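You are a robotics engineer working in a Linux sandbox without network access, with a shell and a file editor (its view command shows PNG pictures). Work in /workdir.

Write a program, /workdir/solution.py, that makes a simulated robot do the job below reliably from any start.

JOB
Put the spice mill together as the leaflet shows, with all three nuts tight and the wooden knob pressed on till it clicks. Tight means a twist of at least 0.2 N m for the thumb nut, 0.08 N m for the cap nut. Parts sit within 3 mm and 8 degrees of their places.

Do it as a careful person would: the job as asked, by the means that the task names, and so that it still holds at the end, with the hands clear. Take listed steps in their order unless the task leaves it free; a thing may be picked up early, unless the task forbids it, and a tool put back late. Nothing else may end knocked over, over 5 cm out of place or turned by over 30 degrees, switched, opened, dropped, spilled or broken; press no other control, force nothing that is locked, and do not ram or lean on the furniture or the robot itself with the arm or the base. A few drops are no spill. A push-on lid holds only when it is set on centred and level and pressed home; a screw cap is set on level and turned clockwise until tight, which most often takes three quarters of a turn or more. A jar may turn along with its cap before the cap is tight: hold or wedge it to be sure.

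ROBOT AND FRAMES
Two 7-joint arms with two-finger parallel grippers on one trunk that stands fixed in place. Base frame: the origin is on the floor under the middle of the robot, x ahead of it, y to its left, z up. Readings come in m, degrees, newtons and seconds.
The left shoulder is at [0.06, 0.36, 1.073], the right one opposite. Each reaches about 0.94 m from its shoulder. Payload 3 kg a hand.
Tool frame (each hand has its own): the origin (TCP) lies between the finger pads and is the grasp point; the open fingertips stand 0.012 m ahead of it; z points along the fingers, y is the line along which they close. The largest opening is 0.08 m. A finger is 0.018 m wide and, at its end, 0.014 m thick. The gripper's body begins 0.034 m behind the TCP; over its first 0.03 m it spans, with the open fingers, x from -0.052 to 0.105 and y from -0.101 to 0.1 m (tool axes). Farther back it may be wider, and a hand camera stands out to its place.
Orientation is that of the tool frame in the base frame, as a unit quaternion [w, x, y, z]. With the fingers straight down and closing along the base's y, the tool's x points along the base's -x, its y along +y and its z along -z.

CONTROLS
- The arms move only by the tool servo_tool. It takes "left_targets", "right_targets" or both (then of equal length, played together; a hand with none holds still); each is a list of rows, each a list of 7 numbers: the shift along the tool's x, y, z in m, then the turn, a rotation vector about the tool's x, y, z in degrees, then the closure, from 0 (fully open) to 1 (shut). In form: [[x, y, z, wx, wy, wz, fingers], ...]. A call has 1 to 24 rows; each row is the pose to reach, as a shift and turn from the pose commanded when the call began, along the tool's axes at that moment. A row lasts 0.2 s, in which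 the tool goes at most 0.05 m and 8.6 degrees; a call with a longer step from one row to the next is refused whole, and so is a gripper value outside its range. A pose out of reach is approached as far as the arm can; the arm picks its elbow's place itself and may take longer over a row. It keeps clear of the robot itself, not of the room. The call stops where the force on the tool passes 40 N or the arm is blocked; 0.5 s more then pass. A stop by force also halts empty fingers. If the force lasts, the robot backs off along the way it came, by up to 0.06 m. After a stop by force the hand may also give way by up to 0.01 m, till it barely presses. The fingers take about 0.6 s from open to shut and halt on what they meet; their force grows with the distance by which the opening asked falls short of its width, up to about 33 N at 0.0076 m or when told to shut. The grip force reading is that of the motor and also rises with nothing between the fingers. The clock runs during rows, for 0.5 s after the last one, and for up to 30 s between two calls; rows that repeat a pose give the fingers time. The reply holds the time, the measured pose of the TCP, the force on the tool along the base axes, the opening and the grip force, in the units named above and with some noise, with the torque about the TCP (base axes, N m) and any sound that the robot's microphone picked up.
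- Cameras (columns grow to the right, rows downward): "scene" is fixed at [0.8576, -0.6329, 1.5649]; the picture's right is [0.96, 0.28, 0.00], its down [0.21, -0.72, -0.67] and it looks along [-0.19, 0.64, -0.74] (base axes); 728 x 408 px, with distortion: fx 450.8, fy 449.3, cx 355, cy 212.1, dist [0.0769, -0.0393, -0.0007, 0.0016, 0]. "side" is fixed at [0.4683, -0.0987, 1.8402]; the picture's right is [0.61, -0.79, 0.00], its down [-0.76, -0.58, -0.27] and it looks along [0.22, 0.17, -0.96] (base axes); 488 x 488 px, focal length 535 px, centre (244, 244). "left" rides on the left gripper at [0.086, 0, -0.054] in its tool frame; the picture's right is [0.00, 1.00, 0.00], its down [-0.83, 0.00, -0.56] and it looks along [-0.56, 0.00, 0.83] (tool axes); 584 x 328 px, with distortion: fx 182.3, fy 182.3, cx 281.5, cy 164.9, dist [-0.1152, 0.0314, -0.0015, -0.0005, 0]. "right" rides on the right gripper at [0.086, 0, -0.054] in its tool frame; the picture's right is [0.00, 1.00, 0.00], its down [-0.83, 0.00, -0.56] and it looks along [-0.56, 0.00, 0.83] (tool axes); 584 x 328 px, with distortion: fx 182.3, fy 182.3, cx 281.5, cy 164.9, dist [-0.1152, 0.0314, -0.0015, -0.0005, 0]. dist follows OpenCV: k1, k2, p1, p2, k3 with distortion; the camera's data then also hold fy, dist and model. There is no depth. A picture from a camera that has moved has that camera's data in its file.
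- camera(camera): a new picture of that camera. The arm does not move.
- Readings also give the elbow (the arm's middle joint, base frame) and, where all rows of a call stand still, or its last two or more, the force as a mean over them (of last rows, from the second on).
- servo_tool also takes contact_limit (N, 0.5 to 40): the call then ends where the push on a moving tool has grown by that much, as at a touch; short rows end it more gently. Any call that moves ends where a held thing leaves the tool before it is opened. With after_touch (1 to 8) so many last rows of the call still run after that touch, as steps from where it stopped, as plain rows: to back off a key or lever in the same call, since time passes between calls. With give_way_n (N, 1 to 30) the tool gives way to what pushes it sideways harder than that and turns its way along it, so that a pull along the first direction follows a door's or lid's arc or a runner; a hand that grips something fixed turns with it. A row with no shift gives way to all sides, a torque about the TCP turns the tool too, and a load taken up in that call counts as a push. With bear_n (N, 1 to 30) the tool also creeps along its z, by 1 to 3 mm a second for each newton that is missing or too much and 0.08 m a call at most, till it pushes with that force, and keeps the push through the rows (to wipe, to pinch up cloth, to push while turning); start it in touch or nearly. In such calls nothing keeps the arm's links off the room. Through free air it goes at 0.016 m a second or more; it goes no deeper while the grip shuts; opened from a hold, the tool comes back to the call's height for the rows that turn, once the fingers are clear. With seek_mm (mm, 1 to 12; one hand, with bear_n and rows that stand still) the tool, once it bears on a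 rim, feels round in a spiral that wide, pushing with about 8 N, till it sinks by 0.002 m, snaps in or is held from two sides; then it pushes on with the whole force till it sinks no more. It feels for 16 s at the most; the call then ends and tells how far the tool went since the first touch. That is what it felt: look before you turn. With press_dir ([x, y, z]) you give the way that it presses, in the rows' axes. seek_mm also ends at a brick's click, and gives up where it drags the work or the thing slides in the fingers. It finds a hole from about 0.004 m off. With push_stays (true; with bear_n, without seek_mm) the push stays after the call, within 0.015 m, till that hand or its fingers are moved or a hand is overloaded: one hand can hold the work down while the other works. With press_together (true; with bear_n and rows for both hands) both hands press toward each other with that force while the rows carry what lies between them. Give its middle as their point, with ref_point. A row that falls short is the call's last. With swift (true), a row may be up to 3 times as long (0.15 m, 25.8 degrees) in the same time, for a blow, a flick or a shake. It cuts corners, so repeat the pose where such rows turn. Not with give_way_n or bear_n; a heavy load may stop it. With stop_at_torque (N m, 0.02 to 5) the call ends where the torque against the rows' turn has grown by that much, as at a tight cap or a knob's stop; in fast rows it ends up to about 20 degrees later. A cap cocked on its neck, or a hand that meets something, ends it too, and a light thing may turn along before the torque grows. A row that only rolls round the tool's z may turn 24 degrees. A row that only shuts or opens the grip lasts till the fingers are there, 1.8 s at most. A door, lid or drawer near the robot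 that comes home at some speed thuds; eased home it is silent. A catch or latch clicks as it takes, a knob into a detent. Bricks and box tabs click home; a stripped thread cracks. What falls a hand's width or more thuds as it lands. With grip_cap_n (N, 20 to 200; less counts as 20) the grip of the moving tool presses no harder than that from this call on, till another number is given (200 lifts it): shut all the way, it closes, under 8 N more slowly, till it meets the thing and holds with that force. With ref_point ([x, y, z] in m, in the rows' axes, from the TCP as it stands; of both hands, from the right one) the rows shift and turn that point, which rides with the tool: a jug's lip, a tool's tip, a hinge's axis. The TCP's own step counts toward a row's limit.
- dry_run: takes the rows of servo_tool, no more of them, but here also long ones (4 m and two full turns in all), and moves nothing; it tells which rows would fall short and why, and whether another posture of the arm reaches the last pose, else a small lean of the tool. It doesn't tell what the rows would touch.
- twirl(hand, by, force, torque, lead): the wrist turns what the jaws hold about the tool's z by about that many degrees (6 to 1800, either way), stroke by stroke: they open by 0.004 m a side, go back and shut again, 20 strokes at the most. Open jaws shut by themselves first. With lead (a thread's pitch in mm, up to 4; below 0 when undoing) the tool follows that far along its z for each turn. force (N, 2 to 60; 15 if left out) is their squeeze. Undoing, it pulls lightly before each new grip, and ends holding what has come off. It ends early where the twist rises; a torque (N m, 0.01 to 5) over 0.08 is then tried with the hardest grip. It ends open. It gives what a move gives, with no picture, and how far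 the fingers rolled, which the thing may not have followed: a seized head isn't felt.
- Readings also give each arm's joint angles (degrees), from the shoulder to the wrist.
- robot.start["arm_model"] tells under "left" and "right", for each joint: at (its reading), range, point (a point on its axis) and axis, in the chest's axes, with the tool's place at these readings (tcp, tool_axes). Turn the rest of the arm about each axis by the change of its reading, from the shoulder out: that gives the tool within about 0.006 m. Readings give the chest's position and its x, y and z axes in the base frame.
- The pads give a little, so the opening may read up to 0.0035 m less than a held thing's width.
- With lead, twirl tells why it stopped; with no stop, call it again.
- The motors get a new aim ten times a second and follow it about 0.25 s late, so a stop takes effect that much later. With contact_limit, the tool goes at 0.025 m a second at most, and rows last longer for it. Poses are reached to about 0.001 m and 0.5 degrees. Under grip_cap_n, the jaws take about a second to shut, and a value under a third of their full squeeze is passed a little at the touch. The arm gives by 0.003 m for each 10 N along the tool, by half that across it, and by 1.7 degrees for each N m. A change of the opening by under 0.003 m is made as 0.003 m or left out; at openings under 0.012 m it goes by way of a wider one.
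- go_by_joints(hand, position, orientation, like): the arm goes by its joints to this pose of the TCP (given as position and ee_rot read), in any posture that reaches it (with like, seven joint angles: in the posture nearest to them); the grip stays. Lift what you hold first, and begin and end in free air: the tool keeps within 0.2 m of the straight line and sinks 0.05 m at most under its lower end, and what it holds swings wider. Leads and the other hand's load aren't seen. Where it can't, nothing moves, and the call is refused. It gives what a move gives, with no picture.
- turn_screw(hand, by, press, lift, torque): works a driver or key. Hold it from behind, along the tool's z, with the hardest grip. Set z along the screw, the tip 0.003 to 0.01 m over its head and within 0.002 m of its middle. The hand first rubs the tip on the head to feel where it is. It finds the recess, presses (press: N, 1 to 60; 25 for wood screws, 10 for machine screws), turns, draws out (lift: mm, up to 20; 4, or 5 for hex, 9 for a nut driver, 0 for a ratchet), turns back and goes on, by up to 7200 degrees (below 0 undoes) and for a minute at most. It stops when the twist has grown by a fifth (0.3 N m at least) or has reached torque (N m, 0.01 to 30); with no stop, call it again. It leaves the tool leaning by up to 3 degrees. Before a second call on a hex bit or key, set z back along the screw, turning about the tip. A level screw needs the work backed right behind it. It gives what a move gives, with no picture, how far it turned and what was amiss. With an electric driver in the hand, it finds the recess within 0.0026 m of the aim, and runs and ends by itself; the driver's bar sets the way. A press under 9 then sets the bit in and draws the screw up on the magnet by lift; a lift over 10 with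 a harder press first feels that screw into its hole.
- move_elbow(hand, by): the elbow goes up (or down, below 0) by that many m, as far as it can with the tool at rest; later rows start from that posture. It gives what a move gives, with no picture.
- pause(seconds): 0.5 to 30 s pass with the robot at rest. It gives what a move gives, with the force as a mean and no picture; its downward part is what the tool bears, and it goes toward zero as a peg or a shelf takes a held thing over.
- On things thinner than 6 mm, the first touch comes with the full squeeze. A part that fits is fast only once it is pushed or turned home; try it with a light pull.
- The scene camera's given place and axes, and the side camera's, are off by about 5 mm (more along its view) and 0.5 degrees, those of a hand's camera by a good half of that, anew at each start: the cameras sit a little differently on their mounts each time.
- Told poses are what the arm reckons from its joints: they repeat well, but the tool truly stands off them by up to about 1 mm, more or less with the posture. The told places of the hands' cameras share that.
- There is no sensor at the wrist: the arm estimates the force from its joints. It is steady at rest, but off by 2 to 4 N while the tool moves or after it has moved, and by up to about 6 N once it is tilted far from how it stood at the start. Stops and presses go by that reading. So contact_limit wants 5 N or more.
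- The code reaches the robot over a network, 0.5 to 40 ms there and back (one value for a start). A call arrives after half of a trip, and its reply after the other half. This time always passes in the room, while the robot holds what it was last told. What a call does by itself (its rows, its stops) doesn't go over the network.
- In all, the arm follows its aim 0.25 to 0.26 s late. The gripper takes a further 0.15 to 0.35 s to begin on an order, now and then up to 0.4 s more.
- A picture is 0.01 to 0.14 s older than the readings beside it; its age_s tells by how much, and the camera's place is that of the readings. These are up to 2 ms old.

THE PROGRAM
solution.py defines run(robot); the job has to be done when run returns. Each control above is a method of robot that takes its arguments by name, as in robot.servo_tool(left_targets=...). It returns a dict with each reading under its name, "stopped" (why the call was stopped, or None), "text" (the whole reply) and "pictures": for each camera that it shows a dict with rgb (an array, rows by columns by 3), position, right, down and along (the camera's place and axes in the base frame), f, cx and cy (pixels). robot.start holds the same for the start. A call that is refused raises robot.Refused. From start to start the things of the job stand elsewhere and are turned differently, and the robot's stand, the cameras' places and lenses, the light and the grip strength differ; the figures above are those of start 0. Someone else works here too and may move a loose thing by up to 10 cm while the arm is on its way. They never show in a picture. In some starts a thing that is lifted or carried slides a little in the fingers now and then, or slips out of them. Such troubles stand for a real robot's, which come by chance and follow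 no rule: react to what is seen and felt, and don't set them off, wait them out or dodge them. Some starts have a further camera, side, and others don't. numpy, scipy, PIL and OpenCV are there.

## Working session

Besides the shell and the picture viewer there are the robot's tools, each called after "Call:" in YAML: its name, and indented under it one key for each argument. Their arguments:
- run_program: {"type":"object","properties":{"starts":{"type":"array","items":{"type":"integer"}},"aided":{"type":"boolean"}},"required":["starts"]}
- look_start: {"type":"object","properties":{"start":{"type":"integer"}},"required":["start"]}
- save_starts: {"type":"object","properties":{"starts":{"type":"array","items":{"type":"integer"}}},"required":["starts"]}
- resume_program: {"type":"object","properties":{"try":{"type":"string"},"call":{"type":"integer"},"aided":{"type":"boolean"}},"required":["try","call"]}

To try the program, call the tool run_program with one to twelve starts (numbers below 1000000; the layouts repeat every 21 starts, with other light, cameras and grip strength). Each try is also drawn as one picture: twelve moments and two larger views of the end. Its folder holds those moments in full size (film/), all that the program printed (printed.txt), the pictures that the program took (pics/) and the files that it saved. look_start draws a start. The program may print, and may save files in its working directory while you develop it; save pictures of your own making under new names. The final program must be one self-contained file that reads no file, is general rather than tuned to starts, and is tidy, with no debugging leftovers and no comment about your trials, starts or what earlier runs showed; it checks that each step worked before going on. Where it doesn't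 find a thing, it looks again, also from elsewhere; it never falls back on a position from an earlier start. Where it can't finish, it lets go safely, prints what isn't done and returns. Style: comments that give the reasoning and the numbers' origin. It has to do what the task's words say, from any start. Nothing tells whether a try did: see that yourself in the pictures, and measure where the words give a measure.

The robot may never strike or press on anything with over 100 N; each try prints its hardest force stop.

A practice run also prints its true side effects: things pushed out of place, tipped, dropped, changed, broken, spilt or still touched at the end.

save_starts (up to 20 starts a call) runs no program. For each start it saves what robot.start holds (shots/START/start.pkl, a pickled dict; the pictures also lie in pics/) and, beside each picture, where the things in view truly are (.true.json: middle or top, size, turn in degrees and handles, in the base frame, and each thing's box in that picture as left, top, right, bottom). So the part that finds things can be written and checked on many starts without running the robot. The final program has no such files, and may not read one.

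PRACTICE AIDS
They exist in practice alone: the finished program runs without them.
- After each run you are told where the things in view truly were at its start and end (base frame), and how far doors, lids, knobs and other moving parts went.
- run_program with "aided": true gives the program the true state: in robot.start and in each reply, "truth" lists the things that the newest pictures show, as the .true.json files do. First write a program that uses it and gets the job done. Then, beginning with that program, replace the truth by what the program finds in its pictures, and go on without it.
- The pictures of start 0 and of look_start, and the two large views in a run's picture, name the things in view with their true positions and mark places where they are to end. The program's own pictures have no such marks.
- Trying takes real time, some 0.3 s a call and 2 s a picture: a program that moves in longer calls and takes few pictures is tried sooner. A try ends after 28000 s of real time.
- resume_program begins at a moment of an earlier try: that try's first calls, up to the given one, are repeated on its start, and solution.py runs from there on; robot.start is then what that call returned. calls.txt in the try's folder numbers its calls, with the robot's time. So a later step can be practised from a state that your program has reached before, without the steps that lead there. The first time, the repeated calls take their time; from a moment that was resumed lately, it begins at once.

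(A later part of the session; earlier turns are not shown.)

```bash
cd /workdir; cat src/e_plan.py src/f_find.py
```

```text
class Hold:
    """A way to hold a part: the tool's pose in the part's axes, the part's width there, and the turns
    about the part's own axis at which the same hold can be taken. cost ranks it among the others."""

    def __init__(self, tool, width, turns, cost):
        self.tool, self.width, self.turns, self.cost = tool, width, turns, cost


ALL_ROUND = range(0, 360, 10)


def pinches(width, point, tilts, turns=ALL_ROUND, toward=0, cost=0.0):
    """Holds with upright pads and the TCP at point. The first tilt is the best."""
    return [Hold(Pose(point, pointing(toward, tilt)), width, turns, cost + abs(tilt - tilts[0]) / 15) for tilt in tilts]


class Part:
    """One thing on the table. period is the turn after which it looks the same (10 stands for round) and seat
    its place in the case's axes. Counted from that place upward, it begins to go over the shaft or a stud
    at entry, can last catch on something at ledge, and is let go at short. girths tell where it can be pinched
    when it has fallen over: a point, the line of the pinch (None: across its axis) and the width there."""

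    def __init__(self, name, shape, material, period, seat=None, entry=0, ledge=0, short=0, holds=(), girths=()):
        self.name, self.shape, self.material, self.period = name, shape, material, period
        self.seat = None if seat is None else Pose(seat)
        self.entry, self.ledge, self.short = entry, ledge, short
        self.holds, self.spare_holds, self.girths = holds, (), girths
        self.reversible = shape in (RING, BRIDGE, SPACER)  # the same either way up
        self.pose, self.taken_from, self.turned = None, None, 0.0
        self.seated, self.astray = False, False  # astray: it may have fallen over

    @property
    def tipped(self):
        return self.pose.lean > 12

    @cached_property
    def rests(self):
        return [rest for rest in rests(self.shape, self.period) if rest.lean < 170 or not self.reversible]


def make_parts():
    """All things, the large and plainly coloured ones first: in this order they are looked for."""
    # At a tilt of 35 degrees the hand's camera looks straight down, past the held part onto its seat.
    # A tilted fingertip's lowest corner lies 15 mm under the TCP; the heights keep it 1.5 mm or more over the table
    # and over what lies round the seat. Cone and ring go 80 mm down the shaft, which passes the palm at 42 degrees.
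    tilts, along_bar = (35, 45, 25, 15), (10, 0, 20, 30, 40, -10, -20)
    # The hopper is wider than the jaws, so they take its wall, which leans by 21 degrees, at the rim.
    rim = [Hold(Pose([-38.5, 0, 38.9], turn(Y, -21) @ pointing(side, 38)), 4.0, ALL_ROUND, 0) for side in (-90, 90)]
    bar = [hold for x in (-28, 0, 28) for hold in pinches(26, (x, 0, 16.7), along_bar, (0, 180))]
    # The crank's hub turns in the fingers until it lies flat on them, at 30 degrees to its arm.
    hub = pinches(23.4, (0, 0, 16.7), along_bar, (-30, 30, 150, 210)) + pinches(25.5, (0, 0, 16.7), along_bar, (0, 180), cost=3)

    def girths(level, width, height):
        return [((0, 0, level), None, width), ((0, 0, height / 2), Z, height)]

    def thumb_nut(name, stud):
        return Part(name, NUT, "brass", 10, (stud, 0, 150), 10, 10, 6, pinches(26.8, (0, 0, 19), (*tilts, 0)), girths(10, 26.8, 15))

    parts = [Part("case", CASE, "dark wood", 360), Part("leaflet", LEAFLET, None, 360),
             Part("hopper", HOPPER, "brass", 10, (0, 0, 97), 95, 8, 0, rim, [((0, 0, 5), None, 60)]),
             Part("holder", HOLDER, "pale wood", 90),
             Part("shaft", SHAFT, "steel", 60, (0, 0, 60.5), 20, 20, 0, pinches(9.4, (0, 0, 100), tilts),
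                  [((0, 0, level), None, 9.4) for level in (98, 62, 8)]),
             Part("drawer", DRAWER, "pale wood", 360, (0, -52, 14), 0, 0, 0, pinches(59, (0, -4.5, 30), (45, 35), [0], 90),
                  [((0, 41, 14), X, 52), ((0, 12, 24), X, 52), ((0, 81.5, 30), Y, 3.5)]),
             Part("bridge", BRIDGE, "iron", 180, (0, 0, 140), 52, 20, 0, bar),
             Part("crank", CRANK, "red", 360, (0, 0, 172), 20, 9, 0, hub, [((85, 0, 22), X, 5.5)]),
             Part("spacer", SPACER, "blue", 10, (0, 0, 160), 32, 11, 0, pinches(27.8, (0, 0, 17), tilts), girths(6, 27.8, 12)),
             Part("ring", RING, "steel", 60, (0, 0, 84), 108, 9, 0, pinches(44.6, (0, -6, 26), (42, 50), range(0, 360, 60), 90), [((0, 0, 10.6), None, 48)]),
             Part("bush", BUSH, "bronze", 10, (0, 0, 140), 52, 10, 0, pinches(23.4, (0, 0, 26.5), tilts), girths(15, 23.4, 20)),
             thumb_nut("thumb nut", STUDS[0]), thumb_nut("second thumb nut", STUDS[1]),
             # The crank's far end gives by 10 mm under a light push, so the knob goes below its seat.
             Part("knob", KNOB, "pale wood", 10, (85, 0, 182), 16, 5, -5, pinches(25.8, (0, 0, 33), tilts), girths(26, 25.8, 34)),
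             Part("cap nut", CAP, "iron", 10, (0, 0, 182), 10, 10, 6, pinches(26.2, (0, 0, 19), (*tilts, 0)), girths(8, 26.2, 21)),
             # Held low on its taper, the cone is let go on the shaft's hexagon and slides the rest of the way.
             Part("cone", CONE, "steel", 60, (0, 0, 84), 108, 17, 6, pinches(25.5, (-6, 0, 21), (42, 50), range(0, 360, 5)), girths(9, 26.5, 24.4))]
    parts = {part.name: part for part in parts}
    parts["crank"].spare_holds = [hold for toward in range(0, 360, 30) for hold in pinches(5.9, (85, 0, 27), (35, 45), [0], toward)]
    parts["drawer"].spare_holds = [hold for toward in (90, 270) for y in (25, 70) for hold in pinches(52, (0, y, 31), (20, 0, 40), [0], toward)]
    return parts


def fallen_holds(part):
    """The holds on a part that has fallen over. The pad's middle is at a girth or, near the table, its lowest corner."""
    holds, axis = [], part.pose.R[:, 2]
    for point, line, width in part.girths if part.tipped else ():
        if line is not None:
            lines = [part.pose.R @ line] * int(abs(part.pose.R[2] @ line) < 0.4)
        else:
            lines = [np.cross(Z, axis)] if flat(axis) > 0.5 else [heading(angle) for angle in range(0, 180, 30)]
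        # Beyond these tilts the camera or the housing opposite it meets the table.
        for across, side, tilt in itertools.product(lines, (-90, 90), (-30, -15, 0, 20, 35, 50)):
            R, corner = pointing(bearing(across) + side, tilt), np.array([-9 * np.sign(tilt), 0, 12])
            inward = np.array([0, 0, 4]) - corner
            on_pad = corner + inward * min(1, (part.pose(point)[2] - TABLE - 1.5) / (R @ inward)[2])
            holds.append(Hold(part.pose.inverse() @ Pose(part.pose(point) - R @ on_pad, R), width, [0], 0))
    return holds


def hand_boxes(opening):
    """The hand as boxes (lowest and highest corner) in the tool's axes; the fingertips come first."""
    half = opening / 2
    fingers = [((-x, half, z0), (x, half + y, z1)) for x, y, z0, z1 in
               ((9, 14, -9, 12), (9.5, 17.5, -14, -9), (10, 21.5, -19, -14), (11, 26, -36, -19))]
    boxes = [box for low, high in fingers for box in ((low, high), ((low[0], -high[1], low[2]), (high[0], -low[1], high[2])))]
    return np.array(boxes + [((-17, -101, -70), (17, 101, -34)), ((-32, -103, -110), (32, 103, -70)),  # palm
                             ((-53, -35, -95), (-17, 35, -44)),  # the housing opposite the camera
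                             ((17, -16, -80), (80, 16, -65)), ((78, -14, -80), (106, 14, -46)),  # camera
                             ((-50, -50, -260), (50, 50, -110))], float)  # wrist


def gap(pose, boxes, cloud, within=25.0):
    """The least distance, up to within, between boxes that stand at pose and the points of cloud."""
    points = pose.inverse()(cloud)
    points = points[((points > boxes[:, 0].min(0) - within) & (points < boxes[:, 1].max(0) + within)).all(1)]
    for low, high in boxes if len(points) else ():
        outside = np.maximum(np.maximum(low - points, points - high), 0)
        within = min(within, float(np.sqrt(np.einsum("ij,ij->i", outside, outside).min())))
    return within


def wrist_of(arm, tool):
    back = arm.shoulder - tool.p
    return tool.p - tool.R[:, 2] * 207 + 88 * unit(back - tool.R[:, 2] * (back @ tool.R[:, 2]))


def wrist_gap(arm, tool, cloud):
    """The wrist's joints fill a ball of 75 mm."""
    return float(np.linalg.norm(cloud - wrist_of(arm, tool), axis=1).min(initial=500.0)) - 75


def headroom(tool, boxes):
    """How far the lowest corner of boxes, which stand at tool, is over the table."""
    return tool(np.stack([np.where(corner, boxes[:, 1], boxes[:, 0]) for corner in itertools.product((0, 1), repeat=3)]))[..., 2].min() - TABLE


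def room(arm, tool, opening, cloud, way=Z):
    """The least gap between the hand and the points of cloud or the table, as it comes to tool from along way."""
    boxes = hand_boxes(opening)
    cloud = cloud[np.hypot(*(cloud - tool.p)[:, :2].T) < 330]
    gaps = [gap(tool.shifted(way * lift), boxes, cloud, 10) for lift in (0, 8, 20, 40, 70, 110)]
    # The fingertips are meant to come within 1.5 mm of the table.
    tips = np.inf if headroom(tool, boxes[:8]) > 0.5 else 0
    return min(tips, headroom(tool, boxes[8:]), wrist_gap(arm, tool, cloud), *gaps)


def wrist_bend(arm, tool):
    """Roughly the sixth joint's angle with the elbow up, from the upper arm's 327 mm and the forearm's 393 mm."""
    out = heading(bearing(tool.p - arm.shoulder))
    wrist = wrist_of(arm, tool) - arm.shoulder
    span = np.linalg.norm(wrist)
    inner = np.arccos(np.clip((393 ** 2 + span ** 2 - 327 ** 2) / (2 * 393 * span), -1, 1))
    return 78 + np.degrees(np.arcsin(wrist[2] / span) - inner - np.arctan2(tool.R[:, 2] @ out, -tool.R[2, 2]))


def strain(arm, tool):
    """How ill a pose suits the arm; infinite where it is out of reach, near the wrist's dead zone or too far from upright."""
    length = max(stretch(arm.shoulder, tool.shifted(Z * lift)) for lift in (0, 60))
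    twist = (arm.winding(tool) - bearing(tool.p - arm.shoulder)) * arm.side
    if length > 714 or not -35 < twist < 290 or tool.lean < 118 or abs(tool.R[2, 1]) > 0.5:
        return np.inf
    # The sixth joint ends at -33 degrees; near that the elbow has to swing far out.
    return max(length - 690, 0) / 10 + abs(twist - 10) / 60 + max(-18 - wrist_bend(arm, tool), 0) / 6


def effort(arm, tool, opening, cloud, way=Z, wanted=7.0):
    """The cost of bringing the hand to tool: its strain, and each millimetre of room that is lacking."""
    cost = strain(arm, tool)
    if cost < np.inf:
        free = room(arm, tool, opening, cloud, way)
        cost += max(wanted - free, 0) if free > 1.2 else np.inf
    return cost


class Plan:
    """One move of a part: the arm, the tool's pose in the part's axes, the jaws' width and where the part goes."""

    def __init__(self, cost, arm, grip, width, goal):
        self.cost, self.arm, self.grip, self.width, self.goal = cost, arm, grip, width, goal


def opening_for(width):
    return min(80.0, width + 16)


def grips(arms, part, pose, cloud, holds):
    """The holds that can be taken on part at pose, as {(arm, hold): {turn: cost}}."""
    holds = [hold for hold in holds if gap(hold.tool, hand_boxes(0)[8:], part.shape.skin) > 3]
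    found = {(arm, hold): {angle: effort(arm, pose @ Pose.upright((0, 0, 0), angle) @ hold.tool, opening_for(hold.width), cloud)
                           for angle in hold.turns} for arm in arms for hold in holds}
    found = {key: {angle: cost for angle, cost in costs.items() if cost < np.inf} for key, costs in found.items()}
    return {key: costs for key, costs in found.items() if costs}


def plans(part, takes, goal, cloud, way=Z):
    """The moves that bring part from one of the grips in takes to goal, or to a pose that looks like it; best first."""
    found = []
    for (arm, hold), costs in takes.items():
        placing = {}
        for (angle, cost), spin in itertools.product(costs.items(), range(0, 360, part.period)):
            total = (angle + spin) % 360
            if total not in placing:
                placing[total] = effort(arm, goal @ Pose.upright((0, 0, 0), total) @ hold.tool, hold.width + 5, cloud, way, 5.0)
            if placing[total] < np.inf:
                found.append((cost + placing[total] + hold.cost, arm, hold, angle, spin))
    found.sort(key=lambda option: option[0])
    return [Plan(cost, arm, Pose.upright((0, 0, 0), angle) @ hold.tool, hold.width, goal.turned(Z, spin))
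            for cost, arm, hold, angle, spin in found[:200]]


def ramp(values, zero, one):
    return np.clip((values - zero) / (one - zero), 0, 1)


def hued(centre, width, least, most=2.0):
    return lambda hue, saturation, _: (np.exp(-0.5 * (wrap(hue - centre) / width) ** 2) * ramp(saturation, least - 0.15, least)
                                       * ramp(saturation, most + 0.2, most))


# How much a pixel's hue, saturation and brightness look like each material. Glints on metal are paler and yellower.
MATERIALS = {"dark wood": hued(21, 6, 0.35), "pale wood": hued(34, 5, 0.28, 0.52), "red": hued(2, 8, 0.4), "blue": hued(220, 15, 0.3),
             "brass": lambda *tones: np.maximum(hued(40, 5, 0.55)(*tones), hued(57, 7, 0.25)(*tones)),
             "bronze": lambda *tones: np.maximum(hued(22, 5, 0.4)(*tones), hued(32, 5, 0.3)(*tones) * ramp(tones[2], 0.8, 1)),
             "iron": lambda _, saturation, light: ramp(saturation, 0.3, 0.18) * ramp(light, 0.65, 0.45),
             "steel": lambda _, saturation, light: ramp(saturation, 0.25, 0.14) * ramp(abs(light - 1), 0.1, 0.3) * ramp(light, 0.15, 0.35),
             "table": lambda _, saturation, light: ramp(saturation, 0.25, 0.12) * ramp(light, 0.55, 0.85)}
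# The table top as far as the arms get, in cells of 2 mm.
CELL = 2.0
CELLS = np.stack(np.meshgrid(np.arange(500, 1060, CELL), np.arange(-520, 560, CELL), [TABLE], indexing="ij"), -1)[:, :, 0]


def stencil(points):
    """A filter that is 1 in all over the footprint of points, and one that is so over a band round it."""
    half = int(np.hypot(*points[:, :2].T).max() / CELL) + 6
    inside = np.zeros((2 * half + 1,) * 2, np.uint8)
    inside[tuple(np.rint(points[:, :2].T / CELL).astype(int) + half)] = 1
    inside = cv2.morphologyEx(inside, cv2.MORPH_CLOSE, np.ones((3, 3), np.uint8))
    filled = np.uint8(binary_fill_holes(inside))
    band = grown(filled, 4) - grown(filled, 1)
    return np.float32(inside / inside.sum()), np.float32(band / band.sum())


class Search:
    """Looks for one part in several views, among the pixels that the (shape, pose) pairs in hiding leave open."""

    def __init__(self, views, part, hiding):
        self.views, self.part, self.hiding = views, part, hiding
        self.layers = [np.float32(np.dstack([MATERIALS[part.material](*view.tones), 1 - MATERIALS["table"](*view.tones), np.ones(view.rgb.shape[:2])])
                                  * view.uncovered(hiding)[..., None]) for view in views]

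    def swept(self, level):
        """The part's colour, and all that isn't table, laid onto a plane over the table.
        What truly lies in that plane falls onto itself from every view."""
        points, total = cv2.resize(CELLS, None, fx=0.25, fy=0.25, interpolation=cv2.INTER_AREA) + Z * level, 0
        for view, layers in zip(self.views, self.layers):
            pixels, weight = (cv2.resize(np.float32(coarse), CELLS.shape[1::-1]) for coarse in (view.project(points), view.worth(points)))
            total = total + cv2.remap(layers, pixels, None, cv2.INTER_LINEAR) * weight[..., None]
        return (total[..., i] / (total[..., 2] + 0.05) for i in (0, 1))

    def guesses(self, rest, near):
        """Poses at the three best places for the footprint of the part at rest, each with the yaws that fit there."""
        skin = rest(self.part.shape.skin)
        colour, clutter = self.swept(np.percentile(skin[:, 2], 70))
        yaws = np.arange(0, self.part.period if rest.lean < 1 or rest.lean > 179 else 360, 10 if np.ptp(skin) > 60 else 15)
        scores = np.array([cv2.filter2D(colour, -1, inside) - 0.4 * cv2.filter2D(colour + clutter, -1, band)
                           for inside, band in (stencil(skin @ turn(Z, yaw).T) for yaw in yaws)])
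        best = scores.max(0) * (1 if near is None else np.hypot(*(CELLS - near)[..., :2].T).T < 50)
        peaks = np.argwhere((best == maximum_filter(best, 13)) & (best > max(0.03, 0.6 * best.max())))
        for i, j in sorted(peaks, key=lambda peak: -best[tuple(peak)])[:3]:
            window = np.s_[max(i - 5, 0):i + 6, max(j - 5, 0):j + 6]
            for yaw, score in zip(yaws, scores):
                if score[window].max() > 0.85 * best[i, j]:
                    yield Pose.upright(CELLS[window].reshape(-1, 3)[score[window].argmax()], yaw) @ rest

    def judge(self, pose, reach=4):
        """Fit the edges from a guess; returns the merit, from 0 to 1, and the pose. Edges and colour count alike."""
        shape = self.part.shape
        middle, skin = pose(shape.middle), pose(shape.skin[::7])
        hiding = [(other, place) for other, place in self.hiding if flat(place.p - middle) < 200]
        worth = [view.shows(skin, hiding).mean() * view.worth(middle) for view in self.views]
        chosen = [i for i in np.argsort(worth)[-3:] if worth[i] > 0.3 * max(worth)]
        spins = self.part.period > 10 or 1 < pose.lean < 179
        pose, quality = fit([self.views[i] for i in chosen], shape, pose, on_top(reach) + [("spin", Z, 8, middle)] * spins, hiding)
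        inside, outside = np.zeros(3), np.zeros(3)
        for i in chosen:
            mask = self.views[i].silhouette(shape, pose)
            inside += self.layers[i][mask > 0].sum(0)
            outside += self.layers[i][grown(mask, 4) > grown(mask, 1)].sum(0)
        return (quality + inside[0] / (inside[2] + 1) - outside[0] / (outside[2] + 1)) / 2, pose

    def best(self, rests, near=None):
        return max((self.judge(pose) for rest in rests for pose in self.guesses(rest, near)), key=lambda found: found[0], default=(0, None))


def find_leaflet(views, hiding):
    """The leaflet's pose, or None: on its plane, and on no other, the print from all views falls together."""
    details = []
    for view in views:
        grey = np.log(view.rgb.mean(2) + 10)
        details.append((cv2.GaussianBlur(grey, (0, 0), 1.5) - cv2.GaussianBlur(grey, (0, 0), 6)) * view.uncovered(hiding))
    board = np.stack(np.meshgrid(np.arange(-500, 501, 5.0), [0], np.arange(25, 130, 5.0)), -1)[0]

    def agreement(pose):
        seen = np.array([cv2.remap(detail, np.float32(view.project(pose(board))), None, cv2.INTER_LINEAR) for view, detail in zip(views, details)])
        return np.maximum(seen.sum(0) ** 2 - (seen ** 2).sum(0), 0).sum(1), (seen.sum(0) ** 2).sum() / (seen ** 2).sum()

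    def standing(x, yaw):
        return Pose([x, 0, TABLE], turn(Z, yaw) @ turn(X, -LEAFLET_LEAN))

    x, yaw = max(itertools.product(range(860, 1050, 6), range(-110, -69, 3)), key=lambda option: agreement(standing(*option))[1])
    pose = max((standing(x + dx, yaw + by) for dx in range(-4, 5, 2) for by in (-1.5, 0, 1.5)), key=lambda pose: agreement(pose)[1])
    columns, gain = agreement(pose)
    middle = np.convolve(np.sqrt(columns), np.ones(83), "same").argmax()
    return pose @ Pose(X * board[middle, 0, 0]) if gain > 2 else None
```

```bash
cd /workdir; cat src/g_bench.py src/h_eyes.py
```

```text
class Mishap(Exception):
    """A step went wrong in a way that another attempt may put right."""


class Bench:
    """What stands on the table, and the arms' moves among it."""

    def __init__(self, robot):
        self.robot, self.parts = robot, make_parts()
        self.arms, self.case = [Arm(robot, "left"), Arm(robot, "right")], self.parts["case"]
        self.working = list(self.arms)  # the arms that are not parked

    def standing(self, *but):
        return [part for part in self.parts.values() if part.pose is not None and part not in but]

    def loose(self, *but):
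        return [part for part in self.standing(*but) if part.holds and not part.seated]

    def cloud(self, *but):
        return np.vstack([np.zeros((0, 3)), *(part.pose(part.shape.skin) for part in self.standing(*but))])

    def hiding(self, part, within=np.inf):
        """The neighbours that may hide some of part."""
        return [(other.shape, other.pose) for other in self.standing(part) if within == np.inf or flat(other.pose.p - part.pose.p) < within]

    def move_case(self, pose):
        """Take a new pose of the case; what is mounted on it goes along."""
        before, self.case.pose = self.case.pose, Pose.upright(pose.p, pose.yaw)
        for part in self.standing():
            if part.seated:
                part.pose = self.case.pose @ before.inverse() @ part.pose

    def clearance(self, arm, tool, cloud):
        """The least gap between the hand with its load, at tool, and the points of cloud. A loose part
        may have been moved meanwhile, so the table counts as 30 mm higher."""
        cloud, boxes = cloud[cloud[:, 2] > tool.p[2] - 150], hand_boxes(arm.width)
        least = min(headroom(tool, boxes) - 30, gap(tool, boxes, cloud), wrist_gap(arm, tool, cloud))
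        if arm.load:
            shape, pose = arm.load.shape, tool @ arm.held
            least = min(least, pose(shape.points)[:, 2].min() - TABLE - 30, gap(pose, np.array([[shape.low, shape.high]]), cloud))
        return least

    def route(self, arm, start, goal):
        """The stations from start to goal: up, across at the lowest level that clears everything by 15 mm, and down."""
        cloud = self.cloud(arm.load)
        for level in range(int(min(start.p[2], goal.p[2])), 1120, 15):
            a, b = (pose.shifted(Z * max(0, level - pose.p[2])) for pose in (start, goal))
            if all(self.clearance(arm, tool, cloud) >= 15 for tool in arm.drawn_in(a, b)):
                break
        return [pose for before, pose in zip((start, a, b), (a, b, goal)) if np.linalg.norm(pose.p - before.p) + pose.angle_to(before) > 0.5]

    def aloft(self, arm, pose):
        """pose, raised to where a move by the joints clears the mill and the leaflet: it may sink by 50 mm and stray by 200."""
        pose = pose.shifted(Z * max(0, 1070 - pose.p[2]))
        while pose.p[0] > 760 or stretch(arm.shoulder, pose) > 690:
            pose = pose.shifted(-10 * heading(bearing(pose.p - arm.shoulder)))
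        return pose

    def follow(self, arm, goal):
        """Take the route to goal; False if the arm fell short."""
        stations = self.route(arm, arm.pose, goal)
        arrived = arm.move(*stations)
        if arm.load and arm.empty or stations and arm.reply["stopped"]:
            raise Mishap(f"the {arm.name} arm was held up on its way, or lost its load")
        return arrived

    def go(self, arm, goal, *then):
        """Bring the tool to goal, in a posture from which it can go on through then. Straight moves let
        the elbow wander and may wind the wrist up to its stops; a move by the joints puts that right.
        That move goes high, so with a load it is made only if there is no other way."""
        joints = arm.read("joint angles")
        wound = (abs(joints[2]) > 60 or abs(joints[4]) > 110) and not arm.load
        if wound or not arm.can(*self.route(arm, arm.pose, goal), *then) or not self.follow(arm, goal):
            self.note("unwind", arm, joints)
            self.follow(arm, self.aloft(arm, arm.pose))
            arm.unwind(self.aloft(arm, goal))
            self.note("unwound", arm, arm.read("joint angles"))
            if not self.follow(arm, goal):
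                raise Mishap(f"the {arm.name} arm fell short")

    def travel(self, arm, goal, *then):
        """As go, with the other arm out of the way."""
        for other in [other for other in self.working if other is not arm]:
            self.park(other)
        self.working = [arm]
        self.go(arm, goal, *then)

    def park(self, arm):
        """Take the arm off the table, to its own side."""
        toward = np.clip(arm.winding(arm.pose) * arm.side, 70, 180) * arm.side
        self.go(arm, Pose([610, 430 * arm.side, 1090], pointing(toward)))
        self.working = [other for other in self.working if other is not arm]


def eye_pose(target, distance, toward, tilt):
    """The tool's pose that puts target in the middle of the hand camera's picture."""
    R = pointing(toward, tilt)
    return Pose(target - R @ (CAMERA.p + CAMERA.R[:, 2] * distance), R)


class Eyes(Bench):
    """Finding things with the hands' cameras."""

    # A thing that is there has a merit of 0.6 to 0.9, a chance likeness one of 0.35 at most.
    FOUND = 0.45

    def __init__(self, robot):
        super().__init__(robot)
        self.calibrated, self.ground = False, None  # ground: where things have stood, so that there is table for sure
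        self.setbacks = 0  # the failed attempts at the step in hand

    def view_from(self, arm, pose):
        """A picture from pose, or from as near it as reach and room allow."""
        cloud = self.cloud(arm.load)
        while stretch(arm.shoulder, pose) > 700 or self.clearance(arm, pose, cloud) < 15:
            pose = pose.shifted(-5 * heading(bearing(pose.p - arm.shoulder)) if stretch(arm.shoulder, pose) > 700 else Z * 5)
        self.travel(arm, pose)
        return arm.look()

    def sweep(self, arm):
        """Six views of the arm's half of the table from 300 mm over it. Each setback shifts them, to see round what hid a thing."""
        aside = (0, 45, -45)[self.setbacks % 3]
        ys = [55 + arm.side * out + aside for out in (350, 205, 60)]
        arm.fingers(80)
        return [self.view_from(arm, Pose([x, y, 975], pointing(0, tilt))) for x, tilt, row in ((676, 20, ys), (780, 35, ys[::-1])) for y in row]

    def calibrate(self, arm, sweep):
        """Find how the arm's camera truly sits on its mount. Four views of the case with the wrist turned
        differently tell its shift; those of the sweep, which have the case off to one side, tell its roll."""
        case, out = self.case.pose, bearing(self.case.pose.p - arm.shoulder)
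        views = [self.view_from(arm, eye_pose(case([0, 0, 100]), distance, out + twist * arm.side, tilt))
                 for twist, tilt, distance in ((0, 45, 200), (0, 20, 220), (90, 0, 210), (180, 0, 210))]
        for view in views:
            view.camera = view.told
        # Each view alone finds the case off by the camera's shift, turned as the camera was.
        seen = [fit([view], CASE, case, [*on_top(10), ("slide", Z, 10)])[0].p for view in views]
        solution = np.linalg.lstsq(np.vstack([np.c_[np.eye(3, 2), -view.told.R] for view in views]), np.concatenate(seen - Z * TABLE), rcond=None)[0]
        mount, case, _ = fit_mount(views, Pose(solution[2:]), CASE, Pose([*solution[:2], TABLE], case.R), (2.5, 1.5, 1.0))
        arm.mount, case, quality = fit_mount(views + sweep, mount, CASE, case, (4, 2.5, 1.5, 1.0, 0.8))
        self.note("mount", arm, case, quality)
        if quality < 0.6:
            raise Mishap("the case was not seen well")
        self.move_case(case)
        return views

    def find_case(self, views):
        search = Search(views, self.case, [(part.shape, part.pose) for part in self.standing() if part.shape is LEAFLET or part.seated])
        merit, pose = search.judge(self.case.pose) if self.calibrated else (0, None)
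        if merit < self.FOUND:
            merit, pose = search.best(self.case.rests[:1])
        self.note("found", self.case, merit, pose)
        if merit < 0.3:
            raise Mishap("the case was not found")
        # From above it looks the same both ways round; the drawer's slot is on the side that can be worked from.
        self.move_case(pose.turned(Z, 180 * (pose.R[0, 1] < 0)))

    def examine(self, part, near):
        """Find out how part lies, from three close views of the place near."""
        arm = min(self.arms, key=lambda arm: flat(near - arm.shoulder) + 60 * (arm not in self.working))
        out, spot = bearing(near - arm.shoulder), np.array([*near[:2], TABLE])
        arm.fingers(80)
        views = [self.view_from(arm, eye_pose(spot + heading(out + way) * 55, 160, out, 38)) for way in (180, 75, -75)]
        merit, pose = Search(views, part, self.hiding(part)).best(part.rests, spot)
        self.note("examined", part, merit, pose, views)
        part.pose, part.astray = (pose, False) if merit > self.FOUND else (None, True)

    def find(self, views, part):
        """Look for part all over the table. What may have fallen over, or is in doubt, gets a closer look."""
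        search = Search(views, part, self.hiding(part))
        merit, pose = (0, None) if part.astray or part.shape is SHAFT else search.best(part.rests[:1])
        if merit > self.FOUND + 0.1:
            part.pose = pose
        else:
            merit, pose = search.best(part.rests)
            if merit > 0.2:
                self.examine(part, pose(part.shape.middle))
        self.note("found", part, merit, part.pose)

    def survey(self):
        """Look over the whole table, and take the place of everything that isn't mounted anew."""
        sweeps = {arm: self.sweep(arm) for arm in self.arms[::-1]}
        views = [view for sweep in sweeps.values() for view in sweep]
        self.note("survey", views)
        self.find_case(views)
        if not self.calibrated:
            ahead = [self.calibrate(arm, sweeps[arm])[0] for arm in self.arms]
            self.parts["leaflet"].pose = find_leaflet(ahead + [view for sweep in sweeps.values() for view in sweep[3:]], [(CASE, self.case.pose)])
            self.calibrated = True
        for part in self.loose():
            if self.over_seat(part):
                self.inspect(self.working[0], part, 0.58)
        wanted = [part for part in self.parts.values() if part.material and part is not self.case and not part.seated]
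        for part in wanted:
            if part.pose is not None and not self.over_seat(part):
                merit, pose = Search(views, part, self.hiding(part)).judge(part.pose)
                self.note("found", part, merit, pose)
                part.pose = pose if merit > self.FOUND and not part.astray else None
        # What is astray comes last, when all else is accounted for.
        for part in sorted(wanted, key=lambda part: part.astray):
            if part.pose is None and part.shape is SHAFT and self.parts["holder"].pose is not None:
                standing = self.parts["holder"].pose.shifted(Z * 7)
                merit, pose = Search(views, part, self.hiding(part)).judge(standing)
                self.note("found", part, merit, pose)
                part.pose, part.astray = (standing, False) if merit > 0.3 else (None, True)
            if part.pose is None:
                self.find(views, part)
            if part.pose is None and part.entry and part.taken_from:
                self.inspect(self.working[0], part, 0.58 if self.setbacks < 3 else 0.5)
        missing = [part.name for part in wanted if part.pose is None]
        if missing and self.setbacks < 3:
            raise Mishap(f"not found: {', '.join(missing)}")
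        self.ground = self.ground or Delaunay(self.cloud(self.parts["leaflet"])[::20, :2])

    def confirm(self, arm, part, reach):
        """Look at part from where the hand is, and take its place from that picture."""
        yaw = reach if part.period > 90 or part.tipped else {CONE: 30, RING: 8}.get(part.shape) if reach > 3 else None
        view, middle = arm.look(), part.pose(part.shape.middle)
        guesses = [part.pose] + [part.pose.turned(Z, 180, part.pose([41.5, 0, 0]))] * (part.shape is CRANK and reach > 3 and not part.tipped)
        pose, quality = max((fit([view], part.shape, guess, on_top(reach) + [("spin", Z, yaw, middle)] * (yaw is not None), self.hiding(part, 130))
                             for guess in guesses), key=lambda found: found[1])
        self.note("confirm", view, part, pose, quality)
        # After a setback the part has just been found again, so a poor view of it is believed sooner.
        if quality < max(0.5 - 0.06 * self.setbacks, 0.3):
            raise Mishap(f"the {part.name} is not where it was")
        part.pose = pose

    def see_case(self, view, reach=3, hiding=()):
        """Take the case's place anew, as this view has it."""
        case, quality = fit([view], CASE, self.case.pose, on_top(reach, reach / 2), [*hiding, *self.hiding(self.case, 100)])
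        self.note("case", case.p - self.case.pose.p, case.yaw - self.case.pose.yaw, quality)
        if quality < 0.55:
            raise Mishap("the case is not where it was")
        self.move_case(case)
        return view

    def sight(self, arm):
        """Measure the held part and the case in one picture, so that the camera's own errors cancel."""
        part, view, tool = arm.load, arm.look(), arm.pose
        pads = unit(tool.R[:, 1] * [1, 1, 0])
        freedoms = [("slide", np.cross(pads, Z), 3), ("slide", pads, 1)] + [("spin", Z, 2)] * (part.shape in (CRANK, BRIDGE, DRAWER))
        pose, quality = fit([view], part.shape, tool @ arm.held, freedoms)
        # Its height shows only in its size, so a slide in the fingers is believed only where it fits clearly better.
        slid, slid_quality = fit([view], part.shape, (tool @ arm.held).shifted(-Z * 3), [*freedoms, ("slide", Z, 6)])
        self.note("sight", view, arm, pose, quality, slid, slid_quality)
        if slid.p[2] < pose.p[2] - 3 and slid_quality > quality + 0.12:
            pose, quality = slid, slid_quality
        arm.held = tool.inverse() @ pose
        if quality < 0.3:
            raise Mishap(f"the {part.name} sits askew in the fingers")
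        return self.see_case(view, 4, [(part.shape, pose)])

    def overlook(self, arm, height):
        """A view of the mill at that height, from 30 degrees off the vertical and clear of the fingers."""
        out = bearing(self.case.pose.p - arm.shoulder) + (10 + 15 * (self.setbacks % 2)) * arm.side
        return self.view_from(arm, eye_pose(self.case.pose([0, 0, max(height, 110)]) - heading(out) * 70, 170, out, 45))

    def seat_of(self, part):
        """Where part belongs, in the case's axes. Cone and crank are keyed to the shaft, and the knob goes with the crank."""
        if part.shape is KNOB and self.parts["crank"].seated:
            return self.case.pose.inverse() @ self.parts["crank"].pose @ Pose([85, 0, 10])
        if part.shape in (CONE, CRANK) and self.parts["shaft"].seated:
            return part.seat.turned(Z, wrap(self.parts["shaft"].pose.yaw - self.case.pose.yaw, 60))
        return part.seat

    def over_seat(self, part):
        return part.entry > 0 and flat(part.pose.p - self.case.pose(self.seat_of(part).p)) < 10 and part.pose.p[2] > TABLE + 50

    def fit_crank(self, view, pose, reach, droop, freedom, hiding):
        """Fit the crank on the shaft, turned by up to reach from pose. Until the cap nut is down, its far end
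        droops by up to 13 degrees. After a setback it may have been swung anywhere."""
        spins = range(0, 360, 10) if self.setbacks and reach > 10 else range(-(reach // 10) * 10, reach + 1, 10)
        guesses = [pose.turned(pose.R[:, 1], droop).turned(Z, spin) for spin in spins]
        return max((fit([view], CRANK, guess, [("spin", Z, 5), ("spin", guess.R[:, 1], droop + 1), freedom(guess)], hiding)
                    for guess in guesses), key=lambda found: found[1])

    def inspect(self, arm, part, least):
        """See how high part has come to rest over its seat; it counts as seated, as caught higher up, or as astray.
        A part that is there shows 0.65 to 0.95 of its edges, and what lies round an empty seat up to 0.55 of them."""
        view = self.see_case(self.overlook(arm, part.seat.p[2]))
        # A nut stays on the start of its thread until it is turned, and the knob on its catch until it is pressed.
        seat = self.case.pose @ self.seat_of(part)
        rest = Pose.upright(seat.p + Z * {NUT: 6, CAP: 6, KNOB: 3}.get(part.shape, 0), (seat if part.pose is None else part.pose).yaw)
        hiding = [(other.shape, other.pose) for other in self.standing(part) if other.seated or other is self.case]
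        if part.shape is CRANK:
            pose, quality = self.fit_crank(view, rest.shifted(Z * 6), 20, 7, lambda _: ("slide", Z, 8), hiding)
        else:
            pose, quality = fit([view], part.shape, rest.shifted(Z * 6), [("slide", Z, 14)] + [("spin", Z, 30)] * (part.shape is RING), hiding)
        high = pose.p[2] - rest.p[2]
        self.note("inspect", view, part, pose, high, quality)
        part.astray = quality < least or high < -7
        part.seated = not part.astray and high < 4.5
        part.pose = None if part.astray else Pose.upright(rest.p + Z * high * (not part.seated), pose.yaw)

    def turn_crank(self, pose):
        """Take a new pose of the mounted crank; the knob goes along."""
        self.parts["crank"].pose, knob = pose, self.parts["knob"]
        if knob.seated:
            knob.pose = self.case.pose @ self.seat_of(knob)

    def see_crank(self, view, reach, hiding=()):
        """Take the mounted crank's turn anew, and its slack on the shaft."""
        crank = self.parts["crank"]
        hiding = [*hiding, *((part.shape, part.pose) for part in self.standing(crank) if part.seated and part.pose.p[2] > crank.pose.p[2] + 5)]
        droop = 1 if self.parts["cap nut"].turned > 2000 else 6
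        pose, quality = self.fit_crank(view, crank.pose, reach, droop, lambda guess: ("slide", heading(guess.yaw), 1), hiding)
        self.note("confirm", view, crank, pose, quality)
        if quality < 0.5:
            raise Mishap("the crank is not where it was")
        self.turn_crank(Pose.upright(pose.p, pose.yaw))
```

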